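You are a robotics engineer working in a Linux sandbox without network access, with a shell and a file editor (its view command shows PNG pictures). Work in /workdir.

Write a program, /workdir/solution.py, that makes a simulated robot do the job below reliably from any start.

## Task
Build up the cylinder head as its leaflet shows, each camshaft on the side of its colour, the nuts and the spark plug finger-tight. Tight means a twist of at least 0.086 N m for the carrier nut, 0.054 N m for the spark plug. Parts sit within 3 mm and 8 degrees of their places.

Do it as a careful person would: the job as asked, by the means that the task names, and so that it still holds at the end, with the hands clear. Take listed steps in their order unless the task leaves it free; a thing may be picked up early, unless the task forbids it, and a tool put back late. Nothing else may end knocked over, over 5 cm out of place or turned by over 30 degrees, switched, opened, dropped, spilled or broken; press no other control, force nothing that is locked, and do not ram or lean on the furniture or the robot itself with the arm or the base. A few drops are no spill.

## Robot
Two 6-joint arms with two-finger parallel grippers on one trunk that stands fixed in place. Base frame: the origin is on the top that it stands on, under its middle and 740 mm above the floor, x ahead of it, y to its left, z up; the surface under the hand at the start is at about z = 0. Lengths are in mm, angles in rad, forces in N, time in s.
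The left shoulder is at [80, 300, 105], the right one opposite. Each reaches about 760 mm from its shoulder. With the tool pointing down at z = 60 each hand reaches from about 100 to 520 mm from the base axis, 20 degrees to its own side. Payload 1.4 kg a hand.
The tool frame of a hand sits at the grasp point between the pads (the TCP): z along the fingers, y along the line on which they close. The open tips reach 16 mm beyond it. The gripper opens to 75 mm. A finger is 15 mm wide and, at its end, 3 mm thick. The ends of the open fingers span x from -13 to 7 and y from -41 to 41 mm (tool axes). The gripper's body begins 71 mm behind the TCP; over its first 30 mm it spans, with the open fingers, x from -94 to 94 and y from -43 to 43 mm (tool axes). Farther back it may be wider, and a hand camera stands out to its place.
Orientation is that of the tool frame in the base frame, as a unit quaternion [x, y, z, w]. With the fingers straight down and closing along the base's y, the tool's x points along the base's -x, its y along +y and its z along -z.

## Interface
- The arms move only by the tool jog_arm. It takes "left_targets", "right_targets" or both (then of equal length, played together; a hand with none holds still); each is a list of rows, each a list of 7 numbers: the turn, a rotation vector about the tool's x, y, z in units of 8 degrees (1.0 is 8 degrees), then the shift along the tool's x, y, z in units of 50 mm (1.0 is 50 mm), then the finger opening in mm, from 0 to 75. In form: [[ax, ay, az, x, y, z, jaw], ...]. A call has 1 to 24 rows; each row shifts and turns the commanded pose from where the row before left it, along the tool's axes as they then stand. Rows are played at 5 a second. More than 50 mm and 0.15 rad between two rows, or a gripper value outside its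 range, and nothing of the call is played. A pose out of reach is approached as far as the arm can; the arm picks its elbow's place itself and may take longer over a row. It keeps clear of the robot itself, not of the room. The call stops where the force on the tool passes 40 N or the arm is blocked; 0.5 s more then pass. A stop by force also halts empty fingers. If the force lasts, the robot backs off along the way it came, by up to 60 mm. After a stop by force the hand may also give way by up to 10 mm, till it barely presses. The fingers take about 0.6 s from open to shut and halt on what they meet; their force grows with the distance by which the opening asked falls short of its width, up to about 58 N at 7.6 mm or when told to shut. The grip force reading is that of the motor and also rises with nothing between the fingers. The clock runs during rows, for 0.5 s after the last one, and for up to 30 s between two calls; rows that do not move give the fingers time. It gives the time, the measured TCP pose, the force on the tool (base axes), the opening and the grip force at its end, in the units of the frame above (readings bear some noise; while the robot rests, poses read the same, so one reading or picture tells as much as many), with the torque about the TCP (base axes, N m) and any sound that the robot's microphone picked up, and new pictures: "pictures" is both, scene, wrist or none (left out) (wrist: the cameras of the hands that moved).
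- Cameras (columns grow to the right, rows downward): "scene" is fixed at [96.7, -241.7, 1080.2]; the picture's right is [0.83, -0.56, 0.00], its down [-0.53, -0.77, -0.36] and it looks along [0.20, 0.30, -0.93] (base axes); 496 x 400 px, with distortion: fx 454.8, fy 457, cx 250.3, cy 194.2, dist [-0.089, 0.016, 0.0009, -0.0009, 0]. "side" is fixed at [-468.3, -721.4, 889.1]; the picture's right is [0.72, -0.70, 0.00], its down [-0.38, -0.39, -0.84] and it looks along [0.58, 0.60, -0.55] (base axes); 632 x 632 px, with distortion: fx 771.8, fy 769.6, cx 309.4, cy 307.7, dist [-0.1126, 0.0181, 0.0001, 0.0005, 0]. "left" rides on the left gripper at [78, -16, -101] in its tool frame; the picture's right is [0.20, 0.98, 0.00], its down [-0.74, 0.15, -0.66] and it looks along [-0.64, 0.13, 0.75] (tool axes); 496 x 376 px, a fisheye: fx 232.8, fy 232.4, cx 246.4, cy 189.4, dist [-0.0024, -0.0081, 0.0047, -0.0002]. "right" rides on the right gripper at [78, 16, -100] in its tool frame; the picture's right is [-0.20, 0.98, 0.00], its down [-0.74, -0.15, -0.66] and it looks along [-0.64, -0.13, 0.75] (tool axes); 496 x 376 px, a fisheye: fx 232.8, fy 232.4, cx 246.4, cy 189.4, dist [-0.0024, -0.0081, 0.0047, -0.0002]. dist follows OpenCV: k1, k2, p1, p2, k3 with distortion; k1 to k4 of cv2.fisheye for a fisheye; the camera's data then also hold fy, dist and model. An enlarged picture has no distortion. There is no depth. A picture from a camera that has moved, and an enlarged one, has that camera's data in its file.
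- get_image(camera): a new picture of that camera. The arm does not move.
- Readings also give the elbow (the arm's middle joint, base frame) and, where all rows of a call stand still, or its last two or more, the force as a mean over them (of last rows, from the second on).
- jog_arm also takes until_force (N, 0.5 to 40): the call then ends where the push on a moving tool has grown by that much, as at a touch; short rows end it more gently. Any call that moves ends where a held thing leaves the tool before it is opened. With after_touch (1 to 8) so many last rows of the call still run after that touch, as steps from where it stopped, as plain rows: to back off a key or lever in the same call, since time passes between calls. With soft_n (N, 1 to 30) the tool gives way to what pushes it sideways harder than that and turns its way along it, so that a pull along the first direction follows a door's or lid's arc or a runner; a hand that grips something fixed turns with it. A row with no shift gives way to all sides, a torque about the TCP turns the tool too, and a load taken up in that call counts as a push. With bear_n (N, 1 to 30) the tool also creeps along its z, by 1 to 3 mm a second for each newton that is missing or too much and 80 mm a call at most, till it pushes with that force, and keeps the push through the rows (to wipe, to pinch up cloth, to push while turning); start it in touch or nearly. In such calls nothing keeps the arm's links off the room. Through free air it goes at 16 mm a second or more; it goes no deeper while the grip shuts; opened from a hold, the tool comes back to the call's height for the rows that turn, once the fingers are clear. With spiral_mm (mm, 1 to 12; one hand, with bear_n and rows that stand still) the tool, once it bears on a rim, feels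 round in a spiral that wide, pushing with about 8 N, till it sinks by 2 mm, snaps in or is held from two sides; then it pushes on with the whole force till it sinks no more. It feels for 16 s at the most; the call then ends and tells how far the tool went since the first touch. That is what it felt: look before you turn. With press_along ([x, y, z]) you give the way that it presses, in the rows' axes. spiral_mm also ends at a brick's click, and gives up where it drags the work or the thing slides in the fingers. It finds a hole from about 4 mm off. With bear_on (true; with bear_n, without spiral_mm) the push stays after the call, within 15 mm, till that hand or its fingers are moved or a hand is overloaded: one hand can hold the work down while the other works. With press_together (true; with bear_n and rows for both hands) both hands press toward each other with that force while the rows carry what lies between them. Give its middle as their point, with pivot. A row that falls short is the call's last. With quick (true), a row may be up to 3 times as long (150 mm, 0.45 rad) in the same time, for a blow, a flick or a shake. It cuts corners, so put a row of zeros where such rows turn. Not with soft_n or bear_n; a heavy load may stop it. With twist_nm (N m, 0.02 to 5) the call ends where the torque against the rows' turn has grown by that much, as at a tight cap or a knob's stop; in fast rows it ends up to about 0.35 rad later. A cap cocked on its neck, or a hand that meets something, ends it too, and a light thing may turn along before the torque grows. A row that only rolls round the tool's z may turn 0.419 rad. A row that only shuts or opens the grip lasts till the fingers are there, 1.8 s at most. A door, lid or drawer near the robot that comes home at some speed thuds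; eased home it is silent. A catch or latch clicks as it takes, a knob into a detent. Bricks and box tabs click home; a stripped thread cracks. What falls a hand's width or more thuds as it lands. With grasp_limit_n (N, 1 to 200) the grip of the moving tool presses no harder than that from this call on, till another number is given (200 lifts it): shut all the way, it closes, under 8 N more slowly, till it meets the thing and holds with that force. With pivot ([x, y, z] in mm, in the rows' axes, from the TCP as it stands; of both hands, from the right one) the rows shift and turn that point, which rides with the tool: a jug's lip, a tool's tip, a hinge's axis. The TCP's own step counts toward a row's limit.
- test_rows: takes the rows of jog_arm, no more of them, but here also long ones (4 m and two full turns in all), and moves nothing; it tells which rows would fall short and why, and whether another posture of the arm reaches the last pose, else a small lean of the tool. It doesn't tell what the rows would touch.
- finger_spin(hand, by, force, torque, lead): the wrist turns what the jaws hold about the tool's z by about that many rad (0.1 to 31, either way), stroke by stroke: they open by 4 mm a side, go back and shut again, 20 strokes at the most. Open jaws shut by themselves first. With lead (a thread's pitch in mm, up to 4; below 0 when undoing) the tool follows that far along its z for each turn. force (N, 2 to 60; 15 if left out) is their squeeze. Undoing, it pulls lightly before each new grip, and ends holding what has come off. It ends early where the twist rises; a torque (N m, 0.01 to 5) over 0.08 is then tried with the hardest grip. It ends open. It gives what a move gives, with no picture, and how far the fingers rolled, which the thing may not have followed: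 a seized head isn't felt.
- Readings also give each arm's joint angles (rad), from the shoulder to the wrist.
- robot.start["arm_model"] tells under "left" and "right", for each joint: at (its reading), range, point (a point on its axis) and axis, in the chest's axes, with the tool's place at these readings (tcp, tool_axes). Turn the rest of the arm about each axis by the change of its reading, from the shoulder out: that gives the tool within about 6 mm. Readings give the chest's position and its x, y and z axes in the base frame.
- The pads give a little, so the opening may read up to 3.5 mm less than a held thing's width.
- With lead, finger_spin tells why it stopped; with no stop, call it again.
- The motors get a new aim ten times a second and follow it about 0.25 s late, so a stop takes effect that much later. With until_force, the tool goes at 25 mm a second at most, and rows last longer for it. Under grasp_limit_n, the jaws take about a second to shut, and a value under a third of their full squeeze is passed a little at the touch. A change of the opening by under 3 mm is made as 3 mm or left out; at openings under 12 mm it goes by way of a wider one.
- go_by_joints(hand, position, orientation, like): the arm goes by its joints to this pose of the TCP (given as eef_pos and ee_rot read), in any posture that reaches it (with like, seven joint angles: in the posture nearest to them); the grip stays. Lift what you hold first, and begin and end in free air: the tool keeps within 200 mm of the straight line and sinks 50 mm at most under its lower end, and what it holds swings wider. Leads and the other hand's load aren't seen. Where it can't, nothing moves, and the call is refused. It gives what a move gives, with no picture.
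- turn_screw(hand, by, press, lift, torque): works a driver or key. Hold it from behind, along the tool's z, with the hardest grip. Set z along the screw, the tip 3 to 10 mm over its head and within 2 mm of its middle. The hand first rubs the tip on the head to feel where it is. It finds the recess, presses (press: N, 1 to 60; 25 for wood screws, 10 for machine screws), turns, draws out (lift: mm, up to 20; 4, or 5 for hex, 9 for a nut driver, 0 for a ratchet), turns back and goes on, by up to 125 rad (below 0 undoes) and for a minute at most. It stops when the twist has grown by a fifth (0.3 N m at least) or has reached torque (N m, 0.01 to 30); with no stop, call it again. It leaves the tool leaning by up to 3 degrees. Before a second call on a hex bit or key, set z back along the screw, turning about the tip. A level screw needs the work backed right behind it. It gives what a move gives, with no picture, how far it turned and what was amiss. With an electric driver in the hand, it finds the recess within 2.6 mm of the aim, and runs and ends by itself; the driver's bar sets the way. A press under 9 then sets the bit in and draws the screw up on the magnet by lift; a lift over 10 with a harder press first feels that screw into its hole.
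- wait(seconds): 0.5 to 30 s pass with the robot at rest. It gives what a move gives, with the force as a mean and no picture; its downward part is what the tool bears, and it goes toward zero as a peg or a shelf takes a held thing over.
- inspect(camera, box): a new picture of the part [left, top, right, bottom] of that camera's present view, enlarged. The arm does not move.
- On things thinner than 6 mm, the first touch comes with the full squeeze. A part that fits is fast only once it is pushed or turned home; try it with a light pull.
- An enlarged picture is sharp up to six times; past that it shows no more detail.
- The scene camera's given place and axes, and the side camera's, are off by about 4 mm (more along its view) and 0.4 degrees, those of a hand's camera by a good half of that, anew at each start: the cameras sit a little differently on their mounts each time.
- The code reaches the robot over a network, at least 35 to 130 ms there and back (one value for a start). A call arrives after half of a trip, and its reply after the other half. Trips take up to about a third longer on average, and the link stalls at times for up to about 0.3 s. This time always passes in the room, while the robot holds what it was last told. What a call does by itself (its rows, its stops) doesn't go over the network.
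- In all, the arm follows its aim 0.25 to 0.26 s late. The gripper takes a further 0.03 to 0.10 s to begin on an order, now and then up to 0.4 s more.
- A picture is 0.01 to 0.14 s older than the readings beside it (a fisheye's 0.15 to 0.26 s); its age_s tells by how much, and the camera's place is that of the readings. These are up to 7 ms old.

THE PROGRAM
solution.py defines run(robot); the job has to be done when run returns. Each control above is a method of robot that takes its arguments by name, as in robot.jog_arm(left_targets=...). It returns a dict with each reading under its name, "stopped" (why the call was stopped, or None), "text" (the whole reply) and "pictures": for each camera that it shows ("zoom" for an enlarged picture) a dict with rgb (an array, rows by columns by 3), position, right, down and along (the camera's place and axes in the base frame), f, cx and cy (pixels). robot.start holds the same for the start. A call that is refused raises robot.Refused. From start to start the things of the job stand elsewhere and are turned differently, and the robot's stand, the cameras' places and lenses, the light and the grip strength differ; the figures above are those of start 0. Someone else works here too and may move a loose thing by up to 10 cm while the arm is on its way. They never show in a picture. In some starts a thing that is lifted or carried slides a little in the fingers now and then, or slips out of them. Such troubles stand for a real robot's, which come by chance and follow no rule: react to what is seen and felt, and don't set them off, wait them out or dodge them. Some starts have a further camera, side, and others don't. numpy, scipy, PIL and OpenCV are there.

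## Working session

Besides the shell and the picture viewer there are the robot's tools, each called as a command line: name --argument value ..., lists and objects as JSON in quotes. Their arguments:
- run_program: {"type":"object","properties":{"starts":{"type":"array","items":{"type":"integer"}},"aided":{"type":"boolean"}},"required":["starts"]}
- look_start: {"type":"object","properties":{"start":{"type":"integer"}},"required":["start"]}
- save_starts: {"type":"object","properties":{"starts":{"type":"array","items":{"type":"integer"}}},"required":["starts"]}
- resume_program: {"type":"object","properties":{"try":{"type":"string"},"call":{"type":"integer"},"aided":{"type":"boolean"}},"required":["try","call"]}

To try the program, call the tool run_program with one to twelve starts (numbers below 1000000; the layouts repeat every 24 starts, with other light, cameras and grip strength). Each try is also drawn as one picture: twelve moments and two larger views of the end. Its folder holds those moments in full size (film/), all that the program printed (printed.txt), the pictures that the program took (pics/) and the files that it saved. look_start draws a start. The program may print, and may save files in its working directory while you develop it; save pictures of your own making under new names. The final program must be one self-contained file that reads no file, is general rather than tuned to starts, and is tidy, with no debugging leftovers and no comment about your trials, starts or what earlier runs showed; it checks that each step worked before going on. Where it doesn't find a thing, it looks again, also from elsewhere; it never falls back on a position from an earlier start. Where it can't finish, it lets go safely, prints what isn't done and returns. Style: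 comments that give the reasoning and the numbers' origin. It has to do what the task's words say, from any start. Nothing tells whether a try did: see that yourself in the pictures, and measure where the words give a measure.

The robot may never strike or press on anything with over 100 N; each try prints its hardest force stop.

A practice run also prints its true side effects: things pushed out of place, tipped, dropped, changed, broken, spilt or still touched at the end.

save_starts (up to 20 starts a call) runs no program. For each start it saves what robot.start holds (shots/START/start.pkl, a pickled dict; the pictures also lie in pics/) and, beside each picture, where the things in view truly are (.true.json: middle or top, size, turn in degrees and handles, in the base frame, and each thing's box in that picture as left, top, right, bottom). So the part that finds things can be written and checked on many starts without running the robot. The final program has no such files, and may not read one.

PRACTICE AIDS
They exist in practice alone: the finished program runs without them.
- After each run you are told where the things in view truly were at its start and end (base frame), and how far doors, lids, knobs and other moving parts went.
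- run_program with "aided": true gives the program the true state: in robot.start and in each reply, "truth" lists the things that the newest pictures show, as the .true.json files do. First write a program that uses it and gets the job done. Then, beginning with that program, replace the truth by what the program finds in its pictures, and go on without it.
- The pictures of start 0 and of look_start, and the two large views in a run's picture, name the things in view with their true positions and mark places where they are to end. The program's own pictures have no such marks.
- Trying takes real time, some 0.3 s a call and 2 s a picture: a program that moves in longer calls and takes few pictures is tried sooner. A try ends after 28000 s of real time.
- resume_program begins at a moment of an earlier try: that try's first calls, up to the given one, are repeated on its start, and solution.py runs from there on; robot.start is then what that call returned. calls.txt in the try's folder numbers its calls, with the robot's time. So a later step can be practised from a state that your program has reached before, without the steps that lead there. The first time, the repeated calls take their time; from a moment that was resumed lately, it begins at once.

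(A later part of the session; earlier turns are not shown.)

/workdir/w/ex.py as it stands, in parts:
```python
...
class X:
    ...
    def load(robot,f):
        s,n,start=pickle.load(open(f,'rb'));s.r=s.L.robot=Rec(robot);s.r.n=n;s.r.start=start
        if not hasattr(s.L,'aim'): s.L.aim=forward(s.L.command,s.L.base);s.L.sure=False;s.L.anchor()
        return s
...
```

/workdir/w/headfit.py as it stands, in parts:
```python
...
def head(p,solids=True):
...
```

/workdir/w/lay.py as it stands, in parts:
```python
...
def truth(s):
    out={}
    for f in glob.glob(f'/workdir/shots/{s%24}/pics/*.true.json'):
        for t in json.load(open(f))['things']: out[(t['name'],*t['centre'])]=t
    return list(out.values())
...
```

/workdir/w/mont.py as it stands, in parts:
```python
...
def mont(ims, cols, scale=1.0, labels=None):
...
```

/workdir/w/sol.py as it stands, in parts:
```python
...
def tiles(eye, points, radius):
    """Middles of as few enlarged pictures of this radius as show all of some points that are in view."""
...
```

```bash
cd /workdir; cat w/ex.py; cat w/dbg.py; cat w/lay.py; cat w/dettest.py; cat solution.py
```

```text
"""experiment helpers"""
from dbg import *
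from sol import *
HEAD=head_shape()
KINDS={k.name:k for k in(TAPPET,PLUG,DOWEL,CAMSHAFT,CARRIER,NUT)}
def bench(head):
    B=lambda pts:Solid(apply(head,pts))
    return [B([(x,y,z) for y in(-235,215) for x,z in((198,0),(353,270),(360,0))]),B([(x,y,z) for y in(-900,-370) for x,z in((198,0),(353,270),(360,0))]),
      B([(x,y,z) for x in(-160,130) for y in(-900,-312) for z in(0,55)]),B([(x,y,z) for x in(-60,60) for y in(-640,-480) for z in(0,170)])]
def part(k,T):
    t=Thing(k.shape,T);t.kn=k.name;return t
class X:
    def __init__(s,robot,start):
        s.r=Rec(robot);s.L=Arm(s.r,'left');s.head=pickle.load(open('/workdir/w/heads.pkl','rb'))[start];s.head=shift(*s.head[:2,3]);s.h0=s.head;s.things=[];s.sight=[]
    def save(s):
        r=s.r;s.r=s.L.robot=None;pickle.dump((s,r.n,r.start),open(f'state_{r.n}.pkl','wb'));s.r=s.L.robot=r;print('SAVED',r.n)
    @staticmethod
    def load(robot,f):
        s,n,start=pickle.load(open(f,'rb'));s.r=s.L.robot=Rec(robot);s.r.n=n;s.r.start=start
        if not hasattr(s.L,'aim'): s.L.aim=forward(s.L.command,s.L.base);s.L.sure=False;s.L.anchor()
        return s
    def space(s,without=()): return Space([Thing(HEAD,s.head)]+[t for t in s.things if t not in without],bench(s.head))
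    def go(s,A,T,without=()):
        q=lifted(A,T,0);assert q is not None,('unreach',T[:3,3]);A.follow(route(A,q,s.space(without)))
    def screens(s,A,v):
        if A.held: v.screens.append((A.held[0],v.tool@A.held[1]))
        v.screens+=[(t.shape,t.pose) for t in s.things if norm(t.pose[:2,3]-s.head[:2,3])<90]
    def see_head(s,A,first=False,point=HEAD_MIDDLE,rad=105,label='head'):
        v=A.look(apply(s.head,point),rad);s.screens(A,v)
        if first:
            gs=[v.tool@rot_z(a*DEG)@inv(v.tool)@s.head for a in(-6,-3,0,3,6)]
            su,T,I=search(v,HEAD,gs,22,lambda T:doubt(T,[8,8,8,.05,.05,.05]),HEAD_MIDDLE,False,6)[0]
        else: su,T,I=search(v,HEAD,[s.head],5,lambda T:doubt(T,[3,3,3,.01,.01,.01]),HEAD_MIDDLE,False,2)[0]
        show(v,[(HEAD,T)],f'{label} {su:.2f}');return v,su,T
    def calibrate(s,A):
        az=A.azimuth(s.head[:3,3]);c=s.head[:3,3]
        for i,(yaw,lean,back,z) in enumerate(((0,.15,60,165),(1.0,.15,50,165),(-1.0,.15,50,165),(0,.6,130,130))):
            p=c-back*np.array([np.cos(az),np.sin(az),0])+[0,0,z];T=tool_down(p,az+yaw,lean)
            q=lifted(A,T,0);A.follow(route(A,q,s.space()))
            if i==0: print('mount',find_mount(A),A.mount[:3,3])
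            v,su,T=s.see_head(A,i<2)
            if su>.6: s.sight.append((v.links,inv(v.tool)@T));e=to_step(inv(s.head)@T);s.head=solve_offsets(A,s.sight,s.h0,[6,6,.01])
        print('cal',round(su,2),e[:3],e[3:]/DEG,A.offsets*1e3,s.head[:2,3])
    def plan(s,A,th,seat,only=None):
        k=KINDS[th.kn];gs=k.grasps if only is None else [k.grasps[i] for i in only]
        a=stations(A,gs,[(0,th.pose@T) for T in k.turns],40,6,s.space())
        b=stations(A,list(a),[(c,s.head@seat@T) for c,T in k.seatings],k.entry+8,3,s.space([th]))
        g=min(b,key=lambda g:a[g][0]+b[g][0]+g.cost);th.pose=a[g][1];print('PLAN',k.name,k.grasps.index(g),round(a[g][0],1),round(b[g][0],1));return g,inv(s.head)@b[g][1]
    def pick(s,A,th,g,up=40,turns=(0,)):
        k=KINDS[th.kn];A.jaw=g.width+12;T=th.pose@g.pose;s.go(A,shift(z=up)@T)
        v=A.look(apply(th.pose,k.middle),k.radius+16);round_=len(k.turns)==24
        su,P,I=search(v,th.shape,[th.pose@rot_z(a) for a in turns],10,lambda T:doubt(T,[5,5,.7,.003,.003,1e-3 if round_ else .2]),k.middle)[0];show(v,[(th.shape,P)],f'pick {su:.2f}')
        e=to_step(inv(th.pose)@P);print('part',round(su,2),e[:3],e[3:]/DEG,end=' ');th.pose=P;T=th.pose@g.pose;tip=(0,0,TIP_Z)
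        h=min(up,k.shape.corners[:,2].max()-(g.pose@[0,0,TIP_Z,1])[2]+7)
        A.move(shift(z=h)@T);A.settle(shift(z=h)@T,tip,1.2,4);A.move(shift(z=1)@T,6);A.settle(T,tip,1.2,.9,1.5*DEG,2.5*DEG);e=A.error(T,tip)
        A.grip(0);print('grasp',e[:3],A.gap,A.reply[A.name+'_grip_force']);A.held=(th.shape,inv(A.pose)@th.pose);s.things.remove(th)
        A.move(shift(z=up)@A.pose,8);s.inhand(A,k)
    def inhand(s,A,k):
        sh,H=A.held;v=A.look(apply(A.pose@H,k.middle),k.radius+4);F=v.tool@shift(z=10);round_=len(k.turns)==24
        if k is not CAMSHAFT:H=shift(y=-apply(H,k.middle)[1])@H
        su,P,I=search(v,sh,[v.tool@H],3,lambda T:doubt(T,[2,.2 if k is not CAMSHAFT else 1,2,.005,.06,.02 if k in(CAMSHAFT,CARRIER) else .005],F)+np.diag([0,0,0,0,.01*(k is CAMSHAFT),.01*(k is NUT)]),k.middle,False)[0];show(v,[(sh,P)],f'inhand {su:.2f}')
        N=inv(v.tool)@P;e=to_step(inv(shift(z=10))@N@inv(H)@shift(z=10));print('inhand',round(su,2),e[:3],e[3:]/DEG,'sd',np.sqrt(np.diag(np.linalg.inv(I+np.eye(6)*1e-2)))[:3]);A.held=(sh,N)
    def aim(s,A,k,seat,above,off=(0,0),rad=60,tol=.3):
        sh,H=A.held;p=H[:3,3];head=s.head
        goal=lambda h,z,t=0:h@shift(off[0],off[1],z)@seat@rot_z(t)@inv(H)
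        s.go(A,goal(head,above+22));v,su,head=s.see_head(A);print('head',round(su,2),to_step(inv(s.head)@head)[:3],end=' ');A.move(goal(head,above+2),6)
        for j in range(3):
            n=s.r.n;ok=A.settle(goal(head,above),p,tol,1.0,1.*DEG,2*DEG if k not in(CAMSHAFT,CARRIER) else .35*DEG);v=A.look(apply(head@seat,(0,0,above-8)),max(rad,k.radius+10));s.screens(A,v)
            head,_=fit([v],HEAD,head,doubt(head,[1,1,1,.003,.003,.003],v.tool),[1.2,.8,.5,.3]);e=A.error(goal(head,above),p);su=v.support(HEAD,head)[0];v.screens=v.screens[:1];show(v,[(HEAD,head),(sh,v.tool@H)],f'aim {su:.2f}')
            print('aim',ok,s.r.n-n,e[:3],e[3:]/DEG)
            if norm(e[:2])<tol*1.5: break
        return lambda z,t=0:goal(head,z,t)
    def state(s,A,G,l=''):
        e=A.error(G,A.held[1][:3,3] if A.held else (0,0,15));print(l,-e[:3].round(1),(e[3:]/DEG).round(1),'F',A.reply[A.name+'_ft_force'],'lag',((A.command-A.q)*1e3).round() if A.command is not None else None,[l for l in A.reply['text'].split('\n') if 'sound' in l or 'hear' in l] or '')
    def put(s,A,th,seat,**kw):
        k=KINDS[th.kn];g,S=s.plan(A,th,seat);s.pick(A,th,g);goal=s.aim(A,k,S,k.entry+2,**kw)
        for z in list(np.arange(k.entry-1.5,.5,-3.5))+[0,-1]:
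            A.move(goal(z),6,False);s.state(A,goal(0),f' z{z}')
        A.grip(g.width+6);A.held=None;A.move(shift(z=k.entry+5)@A.pose,8);th.pose=s.head@S
        v=A.look(apply(th.pose,k.middle),k.radius+20);show(v,[(th.shape,th.pose)],'after');s.things.append(th);s.save()
    def spin(s,A,goal,z0,z1,t0,t1,step=8*DEG):
        n=int(abs(t1-t0)/step)+1;path=[A.joints_for(goal(z0+(z1-z0)*k/n,t0+(t1-t0)*k/n),.02) for k in range(1,n+1)];A.follow(path,False)
    def tstate(s,A,G,l):
        e=A.error(G,s.H[:3,3]);r=A.reply;print(l,-e[:3].round(1),(e[3:]/DEG).round(1),'F',r['left_ft_force'],'M',r['left_moment'][2],'gap',A.gap,'lag',((A.command-A.q)*1e3).round(),[l for l in r['text'].split('\n') if 'sound' in l or 'hear' in l] or '');return -e[2]
"""development wrapper: records calls, draws overlays"""
import sys,pickle,time,os
sys.path.insert(0,'/workdir/w')
import numpy as np,cv2,sol,viz
np.set_printoptions(precision=2,suppress=True,linewidth=170)
N=[0]
def show(view,items,label='',s=1.3):
    N[0]+=1;os.makedirs('dbg',exist_ok=True);cv2.imwrite(f'dbg/{N[0]:03d}_{label.split()[0] if label else ""}.jpg',viz.draw(view,items,s,f'{N[0]} {label}'),[1,90])
class Rec:
    def __init__(s,robot): s.r=robot;s.start=robot.start;s.Refused=robot.Refused;s.n=0;s.f=open('rec.pkl','wb');pickle.dump(robot.start,s.f)
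    def __getattr__(s,name):
        def call(**k):
            s.n+=1
            try: r=getattr(s.r,name)(**k)
            except s.r.Refused as e: pickle.dump((name,k,str(e)),s.f);s.f.flush();raise
            pickle.dump((name,k,r),s.f);s.f.flush();return r
        return call
def calls(run):
    f=open(f'{run}/rec.pkl','rb');out=[pickle.load(f)]
    try:
        while 1: out.append(pickle.load(f))
    except EOFError: return out
import json,glob,pickle,numpy as np,collections,cv2
from mont import mont
H=pickle.load(open('heads.pkl','rb'))
def truth(s):
    out={}
    for f in glob.glob(f'/workdir/shots/{s%24}/pics/*.true.json'):
        for t in json.load(open(f))['things']: out[(t['name'],*t['centre'])]=t
    return list(out.values())
if __name__=='__main__':
    pts=collections.defaultdict(list)
    for s in range(24):
        T=truth(s);h=H[s][:2,3];c=collections.Counter(t['name'] for t in T)
        cam=json.load(open(f'/workdir/shots/{s}/pics/000_scene.json'))
        print(s,h.round(),np.round(cam['position']),'n',sum(v for k,v in c.items() if any(w in k for w in('cam','tapp','dowel pin','carrier','spark'))),[(t['name'][:5],t['tilt'],t['centre'][2]) for t in T if t['tilt'] and any(w in t['name'] for w in('cam','tapp','dowel pin','carrier','spark'))])
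        for t in T: pts[t['name']].append((*(np.array(t['centre'][:2])-h),t['centre'][2]))
    for k,v in pts.items(): v=np.array(v);print(k,len(v),v.min(0).round(),v.max(0).round())
    cv2.imwrite('/tmp/m.jpg',mont([cv2.imread(f'/workdir/shots/{s}/pics/000_scene.png') for s in range(24)],6,.72,list(range(24))))
import sys,pickle,glob,time,re
from sol import *
from lay import truth
NAMES={'tappet':'bucket tappet','spark plug':'spark plug','dowel':'dowel pin','carrier':'cam carrier','nut':'carrier nut','camshaft':'camshaft'}
np.set_printoptions(precision=2,suppress=True,linewidth=170)
res={k.name:([],[]) for k in KINDS};tm={k.name:0 for k in KINDS}
for f in sorted(glob.glob('../runs/02[45]*/tiles.pkl')):
    s=int(re.search(r'start(\d+)',f)[1]);head,pics=pickle.load(open(f,'rb'));T=truth(s);best={}
    for p in pics:
        v=View(p,camera_pose(p),[(HEAD,head),(BENCH,head)])
        for k in KINDS:
            t0=time.time();ps=sweep(v,k,k.rests,head);tm[k.name]+=time.time()-t0
            for q in ps:
                m=[t for t in T if NAMES.get(k.name,'?') in t['name'] and (k is not CAMSHAFT or 'rest' not in t['name']) and norm(np.array(t['centre'][:2])-q.middle[:2])<25]
                if m: key=(k.name,*m[0]['centre']);best[key]=max(best.get(key,(0,)),(round(q.support,2),round(q.value,2),round(q.share,2)))
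                else: res[k.name][1].append((round(q.support,2),round(q.value,2),round(q.share,2),s,*apply(inv(head),q.middle).round().astype(int).tolist()))
    for key,b in best.items(): res[key[0]][0].append(b)
    print(s,'missed',[(t['name'],t['centre']) for t in T if any(n in t['name'] for n in NAMES.values()) and 'rest' not in t['name'] and not any(tuple(t['centre'])==k[1:] for k in best)])
for k,(a,b) in res.items(): print(k,round(tm[k]/7,1),'s TRUE',sorted(a)[:6],'\n   FALSE',sorted([x for x in b if x[2]>.55])[::-1][:9])
import sys; sys.path.insert(0,'/workdir/w')
from dbg import *
from sol import *
def run(robot):
    t0=time.time();r=Rec(robot);arms=[Arm(r,n) for n in('left','right')]
    for A,s in zip(arms,(1,-1)):
        T=A.pose;A.follow([lifted(A,T,z) for z in range(15,130,15)]);A.anchor()
        q=np.array([A.q[0],-.2,1.3,1.45,0,0]);p=np.array([s*2.1,.2,1.2,1.3,0,0]);m=q.copy();m[0]=s*1.7
        A.follow(joint_line(A,A.q,q,36)+joint_line(A,q,m,40)+joint_line(A,m,p,36))
    eye=FixedCamera(r,'scene');head=spot_head(eye)
    if head is None: return
    P=grid(np.arange(-300,281,30),np.arange(-340,316,30),10).reshape(-1,3)
    P=P[~((P[:,0]>210)&(P[:,1]>-225)&(P[:,1]<200))&(np.abs(P[:,:2]).max(1)>70)]
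    V=[enlarge(r,'scene',eye.camera,p,150) for p in tiles(eye,apply(head,P),150)]
    pickle.dump((head,V),open('tiles.pkl','wb'));print(len(V),r.n,time.strftime('%X',time.gmtime(t0)),time.strftime('%X'))
```

View /workdir/start0/pics/000_side.png

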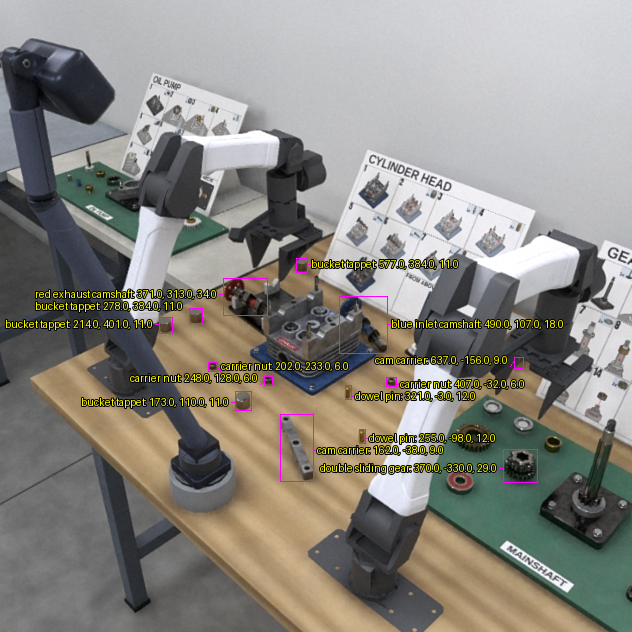

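```bash
cd /workdir/w; cat viz.py mont.py; python3 - <<'E'
import pickle,cv2,glob
from mont import mont
for s in (0,8):
    f=glob.glob(f'../runs/02[45]*start{s}/tiles.pkl')[0];head,pics=pickle.load(open(f,'rb'));print(s,len(pics),head[:3,3],[round(p['f']) for p in pics])
    if s==0: cv2.imwrite('/tmp/m.jpg',mont([p['rgb'][:,:,::-1].copy() for p in pics],4,.9,list(range(len(pics)))))
E
python3 -c "
from lay import truth
for t in truth(0): print(t)"
```

```text
import cv2, numpy as np
def draw(view,items,s=1.5,label=None):
    im=cv2.resize(view.rgb[:,:,::-1].copy(),None,fx=s,fy=s,interpolation=cv2.INTER_CUBIC)
    for k,(shape,T) in enumerate(items):
        _,px,n=view.outline(shape,T)
        if len(px)==0: continue
        m,st=view.nearest_edges(px,n,1.5)
        for p,q in zip(px,st):
            cv2.circle(im,tuple(np.round(((p+.5)*s-.5)*8).astype(int)),8,(0,255,0) if q>.25 else (255,0,255),-1,cv2.LINE_AA,3)
    if label is not None: cv2.putText(im,str(label),(3,16),0,0.5,(0,255,255),1)
    return im
import cv2, numpy as np, sys
def mont(ims, cols, scale=1.0, labels=None):
    ims=[cv2.resize(i,None,fx=scale,fy=scale,interpolation=cv2.INTER_CUBIC if scale>1 else cv2.INTER_AREA) if scale!=1 else i.copy() for i in ims]
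    h=max(i.shape[0] for i in ims); w=max(i.shape[1] for i in ims)
    rows=(len(ims)+cols-1)//cols
    out=np.zeros((rows*h,cols*w,3),np.uint8)
    for k,i in enumerate(ims):
        if i.ndim==2: i=cv2.cvtColor(i,cv2.COLOR_GRAY2BGR)
        if labels: cv2.putText(i,str(labels[k]),(3,16),0,0.5,(0,255,255),1)
        out[k//cols*h:k//cols*h+i.shape[0],k%cols*w:k%cols*w+i.shape[1]]=i
    return out
if __name__=='__main__':
    out=sys.argv[1]; cols=int(sys.argv[2]); sc=float(sys.argv[3]); fs=sys.argv[4:]
    cv2.imwrite(out,mont([cv2.imread(f) for f in fs],cols,sc,[f.split('/')[-1][:-4] for f in fs]))
0 12 [ 3.62902632e+02  1.34459421e+02 -1.49854215e-02] [1411, 1316, 1582, 1518, 1440, 1479, 1560, 1342, 1499, 1350, 1594, 1438]
8 9 [ 3.63294472e+02  3.78608235e+02 -2.21326371e-02] [1484, 1341, 1668, 1874, 1674, 1564, 1749, 1414, 1805]
{'name': 'blue inlet camshaft', 'centre': [490.0, 107.0, 18.0], 'size': [144.0, 51.0, 51.0], 'yaw': -109.0, 'tilt': 7, 'foot_top_z': [-16.0, 52.0], 'box': [43, 132, 141, 208]}
{'name': 'red exhaust camshaft', 'centre': [371.0, 313.0, 34.0], 'size': [144.0, 51.0, 51.0], 'yaw': -95.0, 'tilt': 0, 'foot_top_z': [9.0, 60.0], 'box': [187, 61, 373, 151]}
{'name': 'bucket tappet', 'centre': [577.0, 384.0, 11.0], 'size': [26.0, 26.0, 22.0], 'yaw': 123.0, 'tilt': 0, 'foot_top_z': [0.0, 22.0], 'box': [275, 227, 295, 249]}
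{'name': 'bucket tappet', 'centre': [173.0, 110.0, 11.0], 'size': [26.0, 26.0, 22.0], 'yaw': 6.0, 'tilt': 0, 'foot_top_z': [0.0, 22.0]}
{'name': 'bucket tappet', 'centre': [214.0, 401.0, 11.0], 'size': [26.0, 26.0, 22.0], 'yaw': 178.0, 'tilt': 0, 'foot_top_z': [0.0, 22.0], 'box': [381, -49, 449, 7]}
{'name': 'bucket tappet', 'centre': [278.0, 384.0, 11.0], 'size': [26.0, 26.0, 22.0], 'yaw': -106.0, 'tilt': 0, 'foot_top_z': [0.0, 22.0], 'box': [356, -2, 407, 43]}
{'name': 'dowel pin', 'centre': [321.0, -3.0, 12.0], 'size': [10.0, 10.0, 24.0], 'yaw': -107.0, 'tilt': 0, 'foot_top_z': [0.0, 24.0]}
{'name': 'cam carrier', 'centre': [637.0, -156.0, 9.0], 'size': [18.0, 139.0, 18.0], 'yaw': -88.0, 'tilt': 0, 'foot_top_z': [0.0, 18.0], 'box': [-3, 172, 17, 210]}
{'name': 'dowel pin', 'centre': [255.0, -98.0, 12.0], 'size': [10.0, 10.0, 24.0], 'yaw': -17.0, 'tilt': 0, 'foot_top_z': [0.0, 24.0]}
{'name': 'cam carrier', 'centre': [162.0, -38.0, 9.0], 'size': [18.0, 139.0, 18.0], 'yaw': -27.0, 'tilt': 0, 'foot_top_z': [0.0, 18.0]}
{'name': 'carrier nut', 'centre': [162.0, -196.0, 6.0], 'size': [16.0, 16.0, 11.0], 'yaw': -83.0, 'tilt': 0, 'foot_top_z': [0.0, 11.0]}
{'name': 'carrier nut', 'centre': [248.0, 128.0, 6.0], 'size': [16.0, 16.0, 11.0], 'yaw': -142.0, 'tilt': 0, 'foot_top_z': [0.0, 11.0], 'box': [98, -49, 112, -41]}
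{'name': 'carrier nut', 'centre': [407.0, -32.0, 6.0], 'size': [16.0, 16.0, 11.0], 'yaw': -116.0, 'tilt': 0, 'foot_top_z': [0.0, 11.0]}
{'name': 'carrier nut', 'centre': [202.0, 233.0, 6.0], 'size': [16.0, 16.0, 11.0], 'yaw': 136.0, 'tilt': 0, 'foot_top_z': [0.0, 11.0]}
{'name': 'spark plug', 'centre': [498.0, -82.0, 48.0], 'size': [18.0, 16.0, 73.0], 'yaw': -101.0, 'tilt': 0, 'foot_top_z': [11.0, 84.0], 'box': [-16, 151, 6, 179]}
{'name': 'double sliding gear', 'centre': [370.0, -330.0, 29.0], 'size': [50.0, 50.0, 34.0], 'yaw': -90.0, 'tilt': 0, 'foot_top_z': [12.0, 46.0]}
```

View /tmp/m.jpg

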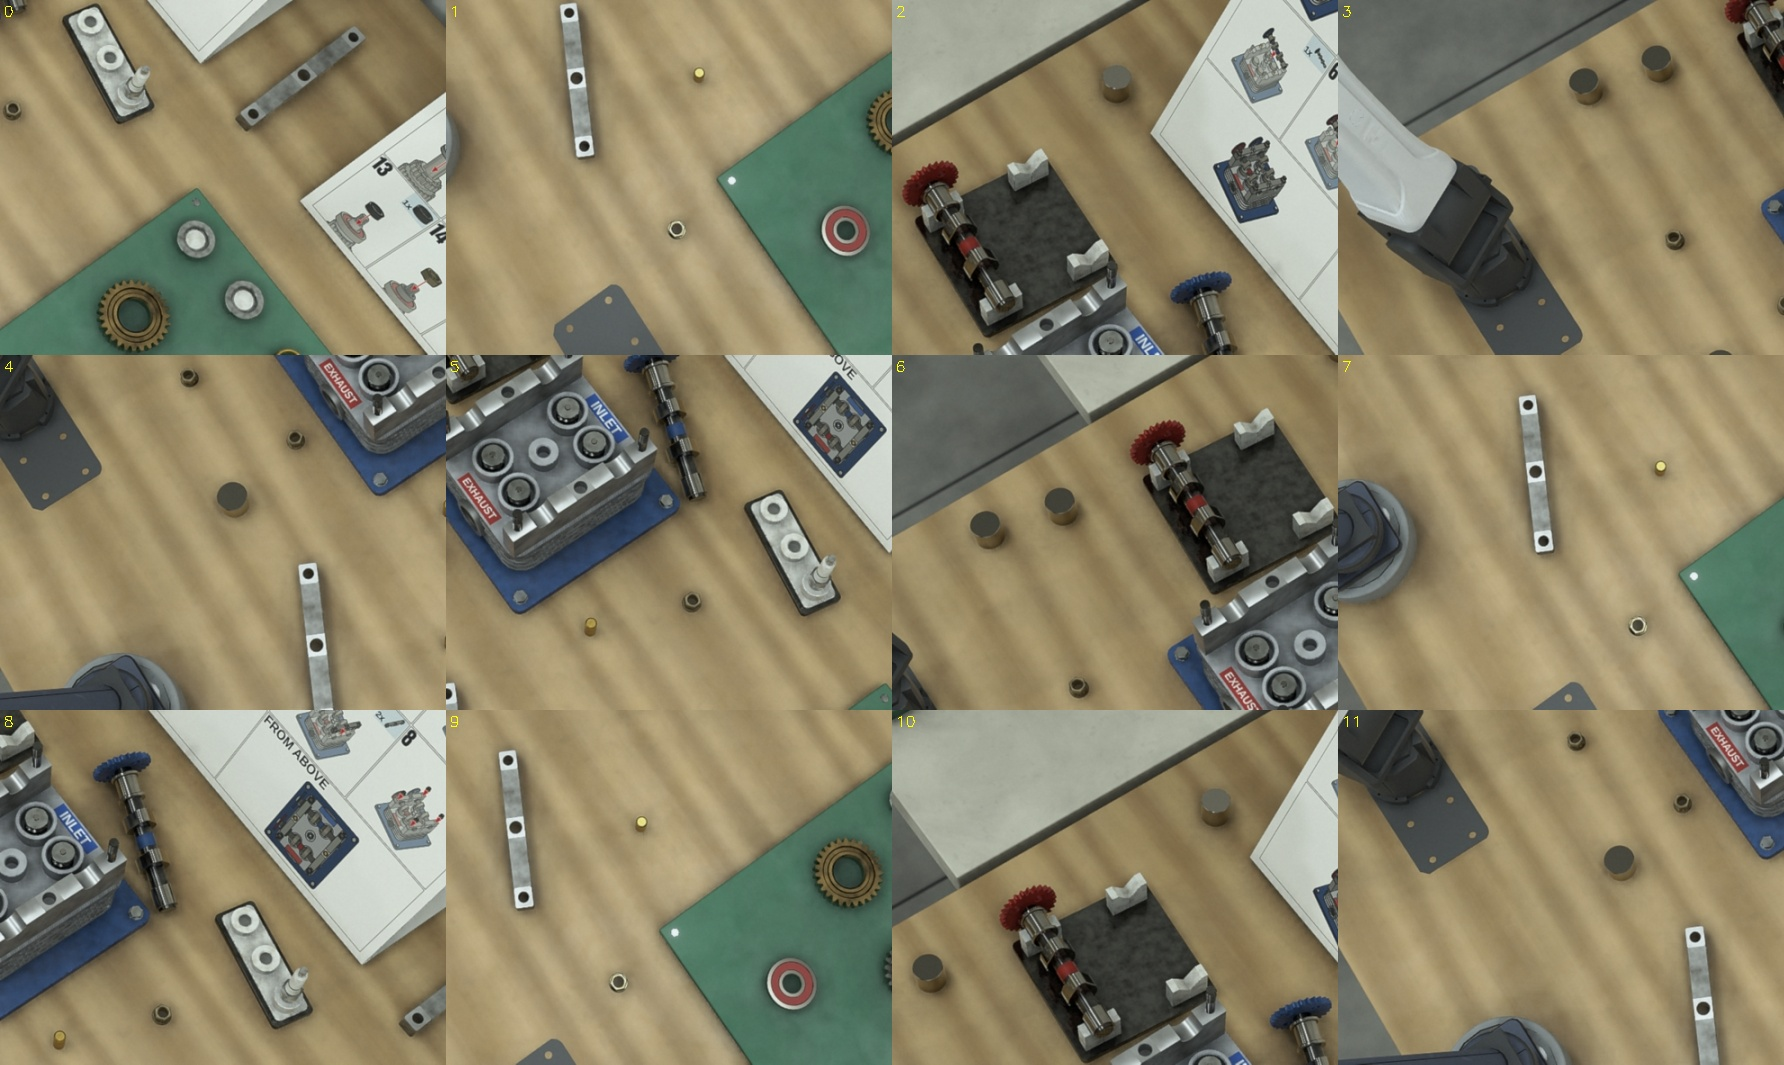

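```bash
cd /workdir; ls runs; grep -l "spin" runs/*/solution.py; cat runs/015_start9/solution.py | head -50
```

```text
003_start9
004_start9
005_start9
006_start3
006_start9
007_start3
007_start9
008_start9
009_start9
010_start9
011_start9
012_start9
013_start9
014_start9
015_start9
016_start9
017_start9
018_start9
019_start9
020_start9
021_start9
022_start9
023_start9
024_start0
024_start2
024_start5
024_start8
025_start17
025_start18
025_start22
025_start7
runs/017_start9/solution.py
runs/018_start9/solution.py
runs/019_start9/solution.py
runs/021_start9/solution.py
runs/022_start9/solution.py
runs/023_start9/solution.py
import sys; sys.path.insert(0,'/workdir/w')
from ex import *
def run(robot):
    L=Arm(robot,'left');R=Arm(robot,'right');L.anchor();R.anchor()
    def allows(A,q):
        here=forward(A.command,A.base);rows=[]
        gate=A.joints_for(tool_down(A.base*[1,1,0]+[260*np.cos(q[0]),260*np.sin(q[0]),120],q[0],0))
        for a,b in((A.command,gate),(gate,q)):
            for k in range(1,7):
                T=forward(a+(b-a)*k/6,A.base);st=to_step(inv(here)@T);here=T;rows.append([*(st[3:]/(8*DEG)).tolist(),*(st[:3]/50).tolist(),38])
        return 'every row' in robot.test_rows(**{A.name+'_targets':rows})['text']
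    def table(A,p):
        print(A.name,p)
        for lean in((-.8,-.6,-.4,-.2,0,.2) if A is L else(.4,.55,.7)):
            s=''
            for a in range(-120,121,20):
                q=A.joints_for(shift(*p)@rot_z(A.azimuth(p)+a*DEG)@pinch(12,lean));s+=' ' if q is None else 'o' if allows(A,q) else '.'
            print(f'{lean:5}',s)
    for p in((132,329),(128,242),(162,277)): table(L,p)
    p=robot.inspect(camera='scene',box=[30,230,190,370])['pictures']['zoom'];cv2.imwrite('base.png',p['rgb'][:,:,::-1])
    L.follow(joint_line(L,L.q,np.array([1.5,-.3,1.6,1.3,0,0]),30))
    table(R,(132,329));table(R,(128,242))
    p=robot.inspect(camera='scene',box=[30,230,190,370])['pictures']['zoom'];cv2.imwrite('base2.png',p['rgb'][:,:,::-1])
```

```bash
cd /workdir/w; python3 - <<'E'
from lay import *
c=collections.Counter()
for s in range(24):
    for t in truth(s): c[t['name']]+=1
    cam=json.load(open(f'/workdir/shots/{s}/pics/000_scene.json'));print(s,np.round(cam['position']),'side' if glob.glob(f'/workdir/shots/{s}/pics/*side.png') else '',end=' | ')
print(c)
E
```

```text
0 [  97. -242. 1080.] side | 1 [ 108.  -72. 1047.] side | 2 [-129.  129. 1082.] side | 3 [ -50. -194. 1378.] side | 4 [  66.  -76. 1101.] side | 5 [-327. -592.  709.] side | 6 [ 128.  -10. 1018.] side | 7 [  89.   38. 1066.] side | 8 [-198. -399.  903.] side | 9 [ -53.  -59. 1023.] side | 10 [-214. -373.  878.] side | 11 [ 111. -214. 1043.] side | 12 [ -49.  124. 1151.] side | 13 [-20.  -2. 996.] side | 14 [ 40. -48. 990.] side | 15 [  43.  235. 1091.] side | 16 [-17. -78. 988.] side | 17 [ -64.  120. 1126.] side | 18 [-180.  -16. 1451.] side | 19 [ 118. -132. 1043.] side | 20 [-275.  208. 1430.] side | 21 [ 17. -50. 998.] side | 22 [ 257.  -28. 1047.] side | 23 [  85.  -26. 1008.] side | Counter({'bucket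 tappet': 96, 'carrier nut': 96, 'cam carrier': 48, 'dowel pin': 47, 'blue inlet camshaft': 24, 'red exhaust camshaft': 24, 'spark plug': 24, 'large golden gear': 12, 'gearbox mainshaft': 6, 'double sliding gear': 3, 'bronze bush': 1, 'camshaft rest': 1, 'black gear': 1, 'pin stand': 1})
```

```bash
cd /workdir; for n in 018 019 022 023; do echo "=== $n"; cat runs/${n}_start9/solution.py | tail -n +3; cut -c1-170 runs/${n}_start9/printed.txt | tail -22; done
```

```text
=== 018
def run(robot):
    x=X.load(robot,'/workdir/runs/016_start9/state_343.pkl');A=x.L;T=x.all
    for t in T[4:6]: t.pose=shift(z=3)@t.pose
    th=T[12];seat=shift(-61,52,116);g,S=x.plan(A,th,seat,[1]);x.pick(A,th,g,turns=np.arange(-2,3)*12*DEG);x.H=A.held[1]
    S=seat@rot_z(A.azimuth(apply(x.head,seat[:3,3]))+60*DEG);goal=x.aim(A,NUT,S,15,rad=45)
    for z in (11,8,6): A.move(goal(z),6,False);zz=x.tstate(A,goal(0),f'z{z}')
    v=A.look(apply(x.head@seat,(0,0,14)),25);show(v,[],'on')
    for k in range(7):
        x.spin(A,goal,zz-3,zz-3.4,0,-120*DEG);zz=x.tstate(A,goal(0,-120*DEG),f'turned {k}')
        A.relax();A.grip(22);x.tstate(A,goal(0,-120*DEG),' open')
        x.spin(A,goal,zz,zz,-120*DEG,0);x.tstate(A,goal(0),' back')
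        v=A.look(apply(x.head@seat,(0,0,14)),25);P=x.head@seat@shift(z=zz)@rot_z(heading(S));show(v,[],f'back {k}')
        A.grip(0)
    x.zz=zz;x.goalT=[goal(0),S];x.save()
turned 0 [-0.3 -0.7  7.4] [ 0.5  0.2 -0.1] F [-2.2, 1.0, -0.4] M 0.09 gap 12.1 lag [-8.  5. -7. 12.  1. 15.] 
 open [-0.4 -0.9  7.6] [ 0.6  0.3 -0. ] F [2.2, -1.6, 1.1] M 0.0 gap 21.8 lag [-0. -9. -2.  5. -3.  4.] 
 back [ 0.4 -0.5  8.9] [0.2 0.4 0.4] F [-3.2, 2.2, -2.5] M -0.06 gap 21.8 lag [  5.   3. -11.  17. -14.  -9.] 
turned 1 [-0.6 -1.1  8.3] [ 0.8  0.2 -0.4] F [-1.7, 2.7, 0.6] M 0.04 gap 12.1 lag [-8.  6. -2.  8. -1. 21.] 
 open [-0.9 -1.1  8.4] [ 0.7  0.2 -0.4] F [1.6, 0.0, 1.4] M 0.0 gap 21.8 lag [ 1. -9. -2.  4. -1.  5.] 
 back [1.7 0.8 9.6] [0.1 0.1 0. ] F [-1.2, 1.3, -1.6] M -0.05 gap 21.8 lag [ -1.  -3.  -4.  12. -15.  -9.] 
turned 2 [-0.4 -1.8  9.3] [ 1.1 -0.  -0.3] F [-0.9, 0.0, 1.2] M 0.05 gap 12.1 lag [-11.   5.  -1.   9.  -9.  15.] 
 open [-0.1 -1.2  9.3] [ 1.1  0.1 -0.3] F [1.7, 0.0, 0.6] M 0.04 gap 21.8 lag [ -3. -10.  -2.   5.  -3.   4.] 
 back [ 2.6  2.7 11.2] [-0.1  0.1 -0.2] F [-2.3, 2.2, -2.8] M -0.02 gap 21.8 lag [ -6.  -3.  -2.   9. -12. -12.] 
turned 3 [-0.4 -2.6 10.7] [ 1.4  0.1 -0.2] F [-1.7, 0.8, -0.2] M 0.05 gap 12.1 lag [-11.   7.  -2.  11. -13.  15.] 
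 open [-0.2 -2.1 10.9] [ 1.4  0.1 -0.4] F [-0.3, -0.5, 1.1] M 0.01 gap 21.8 lag [ -2. -10.  -1.   4.  -2.   6.] 
 back [ 1.7  0.9 12.1] [0.2 0.3 0.2] F [-3.4, 2.1, -3.3] M -0.03 gap 21.8 lag [ -1.   1.  -8.  16. -15. -12.] 
turned 4 [-0.2 -2.4 11.9] [ 1.1 -0.4 -0.2] F [-1.7, 0.4, -0.7] M 0.11 gap 11.7 lag [-12.  -2.   8.   2. -13.  13.] 
 open [-0.  -2.3 11.9] [ 1.1 -0.3 -0.2] F [-0.1, -1.5, 0.2] M 0.01 gap 21.8 lag [ -1. -11.  -1.   4.  -2.   6.] 
 back [ 2.2  1.9 13.9] [ 0.3  0.3 -0. ] F [-2.6, 0.5, -2.0] M -0.04 gap 21.8 lag [ -6.   3.  -8.  17. -17. -14.] 
turned 5 [-0.2 -3.1 11.5] [ 1.4 -0.4 -0.1] F [-4.5, 2.1, -1.6] M 0.06 gap 0.0 lag [-13.  -1.   1.  10. -17.  10.] 
 open [ 1.6 -6.3 15.1] [2.2 0.1 0.1] F [-2.0, -0.3, -0.5] M 0.02 gap 21.8 lag [  0.  -9.  11.   6. -10.   4.] 
 back [ 3.8  2.  13.5] [ 0.3  0.3 -0.2] F [-0.8, 1.2, -1.5] M -0.04 gap 21.8 lag [ -9.  -3.  -2.  15. -17. -14.] 
turned 6 [ 0.2 -3.  11.6] [ 1.5 -0.6 -0.1] F [-2.5, -0.3, 0.1] M 0.07 gap 0.0 lag [-16.  -5.   6.   5. -21.   9.] 
 open [ 2.7 -7.  16.4] [ 2.6  0.1 -0. ] F [0.2, -1.0, 1.1] M 0.02 gap 21.8 lag [ -1.  -8.  14.   7. -13.   5.] 
 back [ 3.9  2.6 13.8] [ 0.3 -0.  -0.2] F [-1.6, 1.5, -2.2] M -0.01 gap 21.8 lag [-13.  -6.   3.  10. -19. -17.] 
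SAVED 423
=== 019
def run(robot):
    x=X.load(robot,'/workdir/runs/018_start9/state_423.pkl');A=x.L;G0,S=x.goalT;H=x.H;C=G0@H;A.held=None
    goal=lambda z,t=0:C@shift(z=z+1)@rot_z(t)@inv(H)
    A.grip(22);z=5.5;p=H[:3,3]
    def back(z,t):
        n=int(abs(t)/(8*DEG))+1
        if t:A.follow([A.joints_for(goal(z,t*(1-k/n)),.02) for k in range(1,n+1)])
        n=x.r.n;e=A.error(goal(z),p);A.settle(goal(z),p,1.3,1.3,2*DEG,3*DEG);print(' back',e[:3],x.r.n-n,end=' ')
    back(z,0)
    while z>.9:
        A.grip(0);x.spin(A,goal,z,z-.42,0,-120*DEG);z-=.417;x.tstate(A,goal(0,-120*DEG),f'turned {z:.1f}')
        A.relax();A.grip(22);back(z,-120*DEG)
    x.z=z;x.C=C;x.save()
    for k in range(5):
        v=A.look(apply(C,(0,0,6)),22);show(v,[],f'back {k}')
        A.grip(0);print()
        for t in range(0,120,20):
            x.spin(A,goal,z,z,-t*DEG,-(t+20)*DEG);x.tstate(A,goal(0,-(t+20)*DEG),f'{k} {t+20}')
        z=max(0,z-.42);A.relax();A.grip(22);back(z,-120*DEG)
    v=A.look(apply(C,(0,0,6)),22);show(v,[],f'end')
 back [-0.59 -1.28  0.77] 1 
2 20 [0.8 0.4 0.3] [ 0.1  0.1 -0.7] F [0.6, -1.3, 1.6] M 0.14 gap 13.7 lag [-41. -26.   6.  11.   6. -15.] 
2 40 [ 1.1 -0.7  0.4] [ 0.5  0.4 -1.4] F [1.6, -2.4, 1.3] M 0.24 gap 12.1 lag [-41. -22.   2.  19.   6.  -1.] 
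2 60 [ 0.6 -0.9  0.4] [ 0.7 -0.  -3.4] F [0.2, 1.6, 0.2] M 0.41 gap 13.3 lag [-44. -25.   5.  16.   6.  31.] 
2 80 [-0.8  0.4  0.4] [-0.  -0.7 -1.1] F [-4.0, 2.9, -1.2] M 0.15 gap 13.7 lag [-42. -15.  -5.  19.   2.  -6.] 
2 100 [-0.7  0.6  0.2] [ 0.1 -0.4 -1.2] F [-1.3, 1.1, 1.2] M 0.2 gap 12.1 lag [-41.  -9. -13.  28.   4.  -6.] 
2 120 [-0.6  2.6  0.1] [-0.6 -0.6 -3.3] F [-1.6, 1.2, -0.2] M 0.42 gap 13.3 lag [-43. -13.  -9.  25.  13.  29.] 
 back [-1.33  0.54  0.07] 1 
3 20 [0.5 1.  0.3] [-0.1  0.  -0.8] F [1.6, -1.8, 1.6] M 0.13 gap 13.7 lag [-40. -29.   8.   8.   9. -13.] 
3 40 [ 0.4 -0.3  0.1] [ 0.4  0.2 -0.8] F [2.9, -1.7, 1.1] M 0.09 gap 12.1 lag [-41. -24.   2.  18.   3. -11.] 
3 60 [ 0.7 -1.4  0.1] [ 0.9 -0.1 -3.6] F [1.3, 0.3, 1.3] M 0.55 gap 13.3 lag [-45. -26.   4.  19.   5.  34.] 
3 80 [-0.8  0.1  0.1] [ 0.2 -0.5 -1. ] F [-3.2, 1.0, -0.9] M 0.15 gap 13.7 lag [-42. -11. -11.  29.   0.  -9.] 
3 100 [-0.8  1.1 -0.1] [-0.2 -0.3 -0.5] F [-1.0, 1.6, 0.2] M 0.05 gap 12.1 lag [-40. -12. -11.  26.   7. -16.] 
3 120 [-0.6  3.2 -0.1] [-0.8 -0.5 -3.4] F [-2.4, 1.6, -0.2] M 0.48 gap 13.3 lag [-42. -15.  -8.  27.  18.  32.] 
 back [-0.35 -0.41  0.62] 0 
4 20 [ 0.6  0.3 -0.3] [-0.1 -0.  -0.9] F [1.8, -2.2, 2.6] M 0.14 gap 13.7 lag [-41. -31.   8.  10.   8. -11.] 
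4 40 [ 1.5 -0.7 -0. ] [ 0.1  0.2 -0.4] F [2.9, -3.1, 3.3] M 0.09 gap 12.1 lag [-40. -31.   9.  16.   6. -18.] 
4 60 [ 1.4 -1.5 -0.4] [ 0.7  0.  -3.5] F [0.1, -1.0, 2.0] M 0.47 gap 13.3 lag [-45. -29.   5.  21.   7.  31.] 
4 80 [-0.4 -0.2 -0.6] [ 0.2 -0.2 -1.3] F [-1.0, -0.5, 0.8] M 0.19 gap 13.7 lag [-41. -10. -16.  36.   5.  -3.] 
4 100 [-0.2  2.  -0.6] [-0.5 -0.2 -0.1] F [-2.7, 2.0, -0.5] M 0.07 gap 12.1 lag [-41. -12. -14.  29.  10. -25.] 
4 120 [-0.4  2.9 -0.5] [-0.8 -0.3 -3.3] F [-2.1, -0.2, 0.4] M 0.46 gap 13.3 lag [-42. -12. -13.  33.  19.  30.] 
 back [ 0.75 -0.39  0.51] 0 
=== 022
def run(robot):
    x=X.load(robot,'/workdir/runs/016_start9/state_170.pkl');A=x.L;T=x.all
    th=T[14];seat=shift(0,0,59);g,S=x.plan(A,th,seat);x.pick(A,th,g);x.H=H=A.held[1];p=H[:3,3]
    for z0 in(10,40,62):
        v=A.look(apply(A.pose@H,(0,0,z0)),20);show(v,[(th.shape,v.tool@H)],'plug')
    S=seat@rot_z(A.azimuth(apply(x.head,seat[:3,3]))+60*DEG);goal=x.aim(A,PLUG,S,16,rad=45)
    for z in (12,9,6,3): A.move(goal(z),6,False);z=x.tstate(A,goal(0),f'z{z}')
    x.C=goal(0)@H;x.z=z;x.save()
    for k in range(12):
        x.spin(A,goal,z-(3 if k==0 else 0),z-(3.4 if k==0 else .4),0,-120*DEG);x.tstate(A,goal(0,-120*DEG),f'turned {k}');z-=.4
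        A.relax();A.grip(20);A.follow([A.joints_for(goal(z,-120*DEG*(1-j/16)),.02) for j in range(1,17)]);A.settle(goal(z),p,1.3,2,2*DEG,3*DEG)
        if k%3==0:
            v=A.look(apply(x.head@seat,(0,0,30)),32);show(v,[],f'back {k}')
        A.grip(0)
    x.z=z;x.save()
inhand 0.59 [ 0.76 -0.16 -0.92] [-0.   -2.45 -0.02] sd [0.4  0.08 0.48]
head 0.91 [2.18 0.9  0.7 ] aim False 9 [-1.38 -1.39  0.89] [-1.05 -0.07  0.94]
aim True 6 [-0.55 -0.96  0.16] [-0.86 -0.24  1.14]
aim True 3 [0.45 0.18 0.64] [-0.57 -0.43  1.15]
z12 [-1.  -0.7 11.7] [-0.  -0.1  0.2] F [0.8, -2.8, -0.1] M -0.02 gap 9.4 lag [  7. -19.   5. -12. -15.  -8.] 
z9 [-2.4 -2.1  6.8] [ 0.1 -0.3  0.3] F [0.5, -1.5, -0.1] M -0.02 gap 9.4 lag [ 10. -19.  -1.  -8. -19.  -5.] 
z6 [-2.5 -2.   7. ] [ 0.2 -0.3  0.3] F [0.4, -2.3, 0.8] M 0.06 gap 9.4 lag [ 10. -18.  10. -20. -19.  10.] 
z3 [-2.5 -2.   6.9] [ 0.2 -0.2  0.6] F [1.4, -3.7, 3.2] M 0.01 gap 9.4 lag [ 10. -15.  17. -26. -19.   4.] 
SAVED 211
turned 0 [-2.1 -0.5  5.9] [ 0.2 -0.3 -0.7] F [-2.0, 0.0, -1.5] M 0.06 gap 9.4 lag [  5.  12. -12.   2.   7.  23.] 
turned 1 [-2.4 -2.5  5.3] [ 0.3 -0.2  0. ] F [-2.5, -0.5, -1.0] M 0.09 gap 9.4 lag [ 10.  11. -26.  17.   7.  15.] 
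turned 2 [-2.6 -2.3  6.5] [-0.  -0.5  0. ] F [-3.8, 0.2, 0.4] M 0.07 gap 9.4 lag [11.  9. -6.  0.  9. 15.] 
turned 3 [-2.4 -2.2  6.6] [ 0.2 -0.5 -0.3] F [-2.5, -0.5, -0.7] M 0.09 gap 9.4 lag [  9.  13. -16.  10.   7.  20.] 
turned 4 [-2.6 -3.   3.8] [ 0.  -0.3  0.3] F [-3.3, -1.6, 0.7] M 0.01 gap 9.4 lag [ 13.  10. -21.  16.  10.  11.] 
turned 5 [-2.6 -2.4  4.5] [-0.2 -0.6  0.5] F [-2.4, -0.6, -0.2] M 0.02 gap 9.4 lag [13.  6. -9.  4. 11.  6.] 
turned 6 [-2.7 -1.8  2.1] [-0.5 -0.6  0.1] F [-3.1, -2.2, 0.1] M 0.11 gap 9.4 lag [ 14.   7. -16.  11.  19.  15.] 
turned 7 [-2.5 -1.2  1.9] [-0.6 -0.5  0.1] F [-2.6, -1.2, 0.2] M 0.04 gap 9.4 lag [ 14.   9. -14.   9.  20.  12.] 
turned 8 [-2.9 -2.6  2.4] [ 0.  -0.5  0.4] F [-1.4, -1.5, 0.1] M 0.02 gap 9.4 lag [ 13.  10. -16.  10.   9.   7.] 
turned 9 [-2.8 -4.1  2.7] [ 0.4 -0.4  0.4] F [-2.0, -2.5, 0.0] M 0.03 gap 9.4 lag [ 12.  14. -20.  17.   3.   9.] 
turned 10 [-2.5 -2.7  0.3] [-0.1 -0.5  0.5] F [-4.0, -1.2, 0.6] M 0.03 gap 9.4 lag [ 14.   6. -21.  17.  12.   7.] 
turned 11 [-2.7 -2.9  0.7] [-0.1 -0.6  0.1] F [-1.6, -1.6, 0.3] M 0.04 gap 9.4 lag [ 15.   7. -20.  17.  13.  14.] 
SAVED 295
=== 023
def run(robot):
    x=X.load(robot,'/workdir/runs/022_start9/state_295.pkl');A=x.L;H=x.H;p=H[:3,3];z=x.z;C=x.C
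    goal=lambda z,t=0:shift(0,0,z)@C@rot_z(t)@inv(H)
    for k in range(15):
        for j in range(1 if k<8 else 3):
            n=1 if k<8 else 3
            x.spin(A,goal,z-.33*j/n,z-.33*(j+1)/n,-120*DEG*j/n,-120*DEG*(j+1)/n);x.tstate(A,goal(0,-120*DEG*(j+1)/n),f't{k}')
        z-=.33
        A.relax();A.grip(20);A.follow([A.joints_for(goal(z,-120*DEG*(1-j/16)),.02) for j in range(1,17)]);A.settle(goal(z),p,1.3,2,2*DEG,3*DEG)
        if k>=9:
            v=A.look(apply(x.head,(0,0,90)),32);show(v,[],f'back {k}')
        A.grip(0)
    A.grip(20);A.move(shift(z=40)@A.pose)
t7 [-3.1 -3.9 -1. ] [ 0.  -0.9 -0.9] F [-3.9, -1.3, 0.3] M 0.42 gap 9.4 lag [ 14.  13. -21.  24.  11.  39.] 
t8 [ 3.1 -2.9 -0.8] [ 0.6  0.6 -2. ] F [2.9, -5.3, 2.1] M 0.35 gap 9.4 lag [ 10. -12.  -1.  12.  31.  45.] 
t8 [ 1.8 -6.2 -1.2] [ 0.6  0.3 -0.8] F [-3.6, -0.1, -0.5] M 0.2 gap 9.4 lag [ 16.  12. -24.  41.  21.  33.] 
t8 [-3.4 -8.4 -1.6] [ 1.  -0.8 -0.8] F [-4.4, -2.8, 0.3] M 0.4 gap 9.4 lag [ 17.  16. -31.  41.  -1.  42.] 
t9 [ 2.8 -3.  -1.6] [ 0.7  0.4 -2.7] F [3.8, -5.6, 2.1] M 0.51 gap 9.4 lag [ 10. -15.   0.  10.  35.  57.] 
t9 [ 2.  -7.  -1.8] [ 0.9  0.2 -0.9] F [-1.5, -3.0, 0.1] M 0.32 gap 9.4 lag [ 14.  10. -26.  48.  17.  35.] 
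t9 [-3.4 -8.5 -2.3] [ 0.8 -0.8 -0.8] F [-3.0, -3.5, 0.0] M 0.36 gap 9.4 lag [ 19.  12. -29.  42.   3.  44.] 
t10 [ 2.5 -2.6 -0.4] [ 0.6  0.6 -1.7] F [1.8, -3.9, -0.6] M 0.31 gap 9.4 lag [ 9. -9. -1. 11. 28. 39.] 
t10 [-0.5 -4.4 -1.4] [ 0.6 -0.1 -0.9] F [-3.3, -1.2, 0.3] M 0.27 gap 9.4 lag [ 12.  14. -24.  33.  17.  32.] 
t10 [-2.9 -4.5 -1.5] [ 0.3 -0.8 -1.2] F [-3.4, -2.2, 0.3] M 0.36 gap 9.4 lag [ 14.  14. -24.  31.  10.  43.] 
t11 [ 2.1 -2.7 -1.1] [ 0.7  0.4 -1.8] F [2.5, -3.2, 1.2] M 0.35 gap 9.4 lag [  7. -11.   2.   7.  25.  42.] 
t11 [ 1.7 -6.7 -1.5] [ 1.1  0.5 -0.6] F [-2.2, -0.2, -0.1] M 0.22 gap 9.4 lag [ 13.  16. -29.  49.  14.  31.] 
t11 [-3.  -7.9 -1.9] [ 1.  -0.6 -1.3] F [-5.3, -0.5, -0.1] M 0.38 gap 9.4 lag [ 17.  18. -31.  46.   3.  52.] 
t12 [ 2.1 -2.5 -0.9] [ 0.6  0.6 -2.1] F [1.9, -4.0, 2.8] M 0.43 gap 9.4 lag [10. -9.  1.  7. 32. 47.] 
t12 [ 1.7 -6.8 -1.4] [ 1.2  0.5 -0.4] F [-2.5, -0.3, -0.8] M 0.23 gap 9.4 lag [ 12.  17. -28.  47.  11.  27.] 
t12 [-3.3 -8.6 -1.6] [ 1.3 -0.6 -1.2] F [-4.2, -2.5, -0.3] M 0.38 gap 9.4 lag [ 15.  20. -31.  45.  -2.  50.] 
t13 [ 2.4 -2.8 -3.5] [ 0.7  0.3 -2.3] F [1.9, -3.4, 0.6] M 0.38 gap 9.4 lag [  8. -13.  -5.  14.  28.  51.] 
t13 [ 2.  -6.6 -4. ] [ 0.6  0.1 -1. ] F [-3.0, -1.0, -1.6] M 0.28 gap 9.4 lag [ 15.   6. -25.  46.  21.  39.] 
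t13 [-3.7 -9.5 -4. ] [ 1.1 -0.8 -0.5] F [-5.9, -3.5, -2.7] M 0.38 gap 9.4 lag [ 19.  13. -33.  46.  -3.  40.] 
t14 [ 2.6 -2.9 -1.1] [ 0.8  1.  -1.9] F [1.2, -2.6, 0.3] M 0.39 gap 9.4 lag [12. -1. -9. 18. 34. 47.] 
t14 [ 1.8 -6.4 -1.2] [ 0.9  0.5 -0.7] F [-3.5, -0.4, 0.1] M 0.22 gap 9.4 lag [ 14.  18. -25.  43.  17.  32.] 
t14 [-3.  -7.7 -1.7] [ 0.8 -0.8 -1.1] F [-3.2, -2.7, -0.2] M 0.35 gap 9.4 lag [ 17.  17. -22.  36.   4.  49.] 
```

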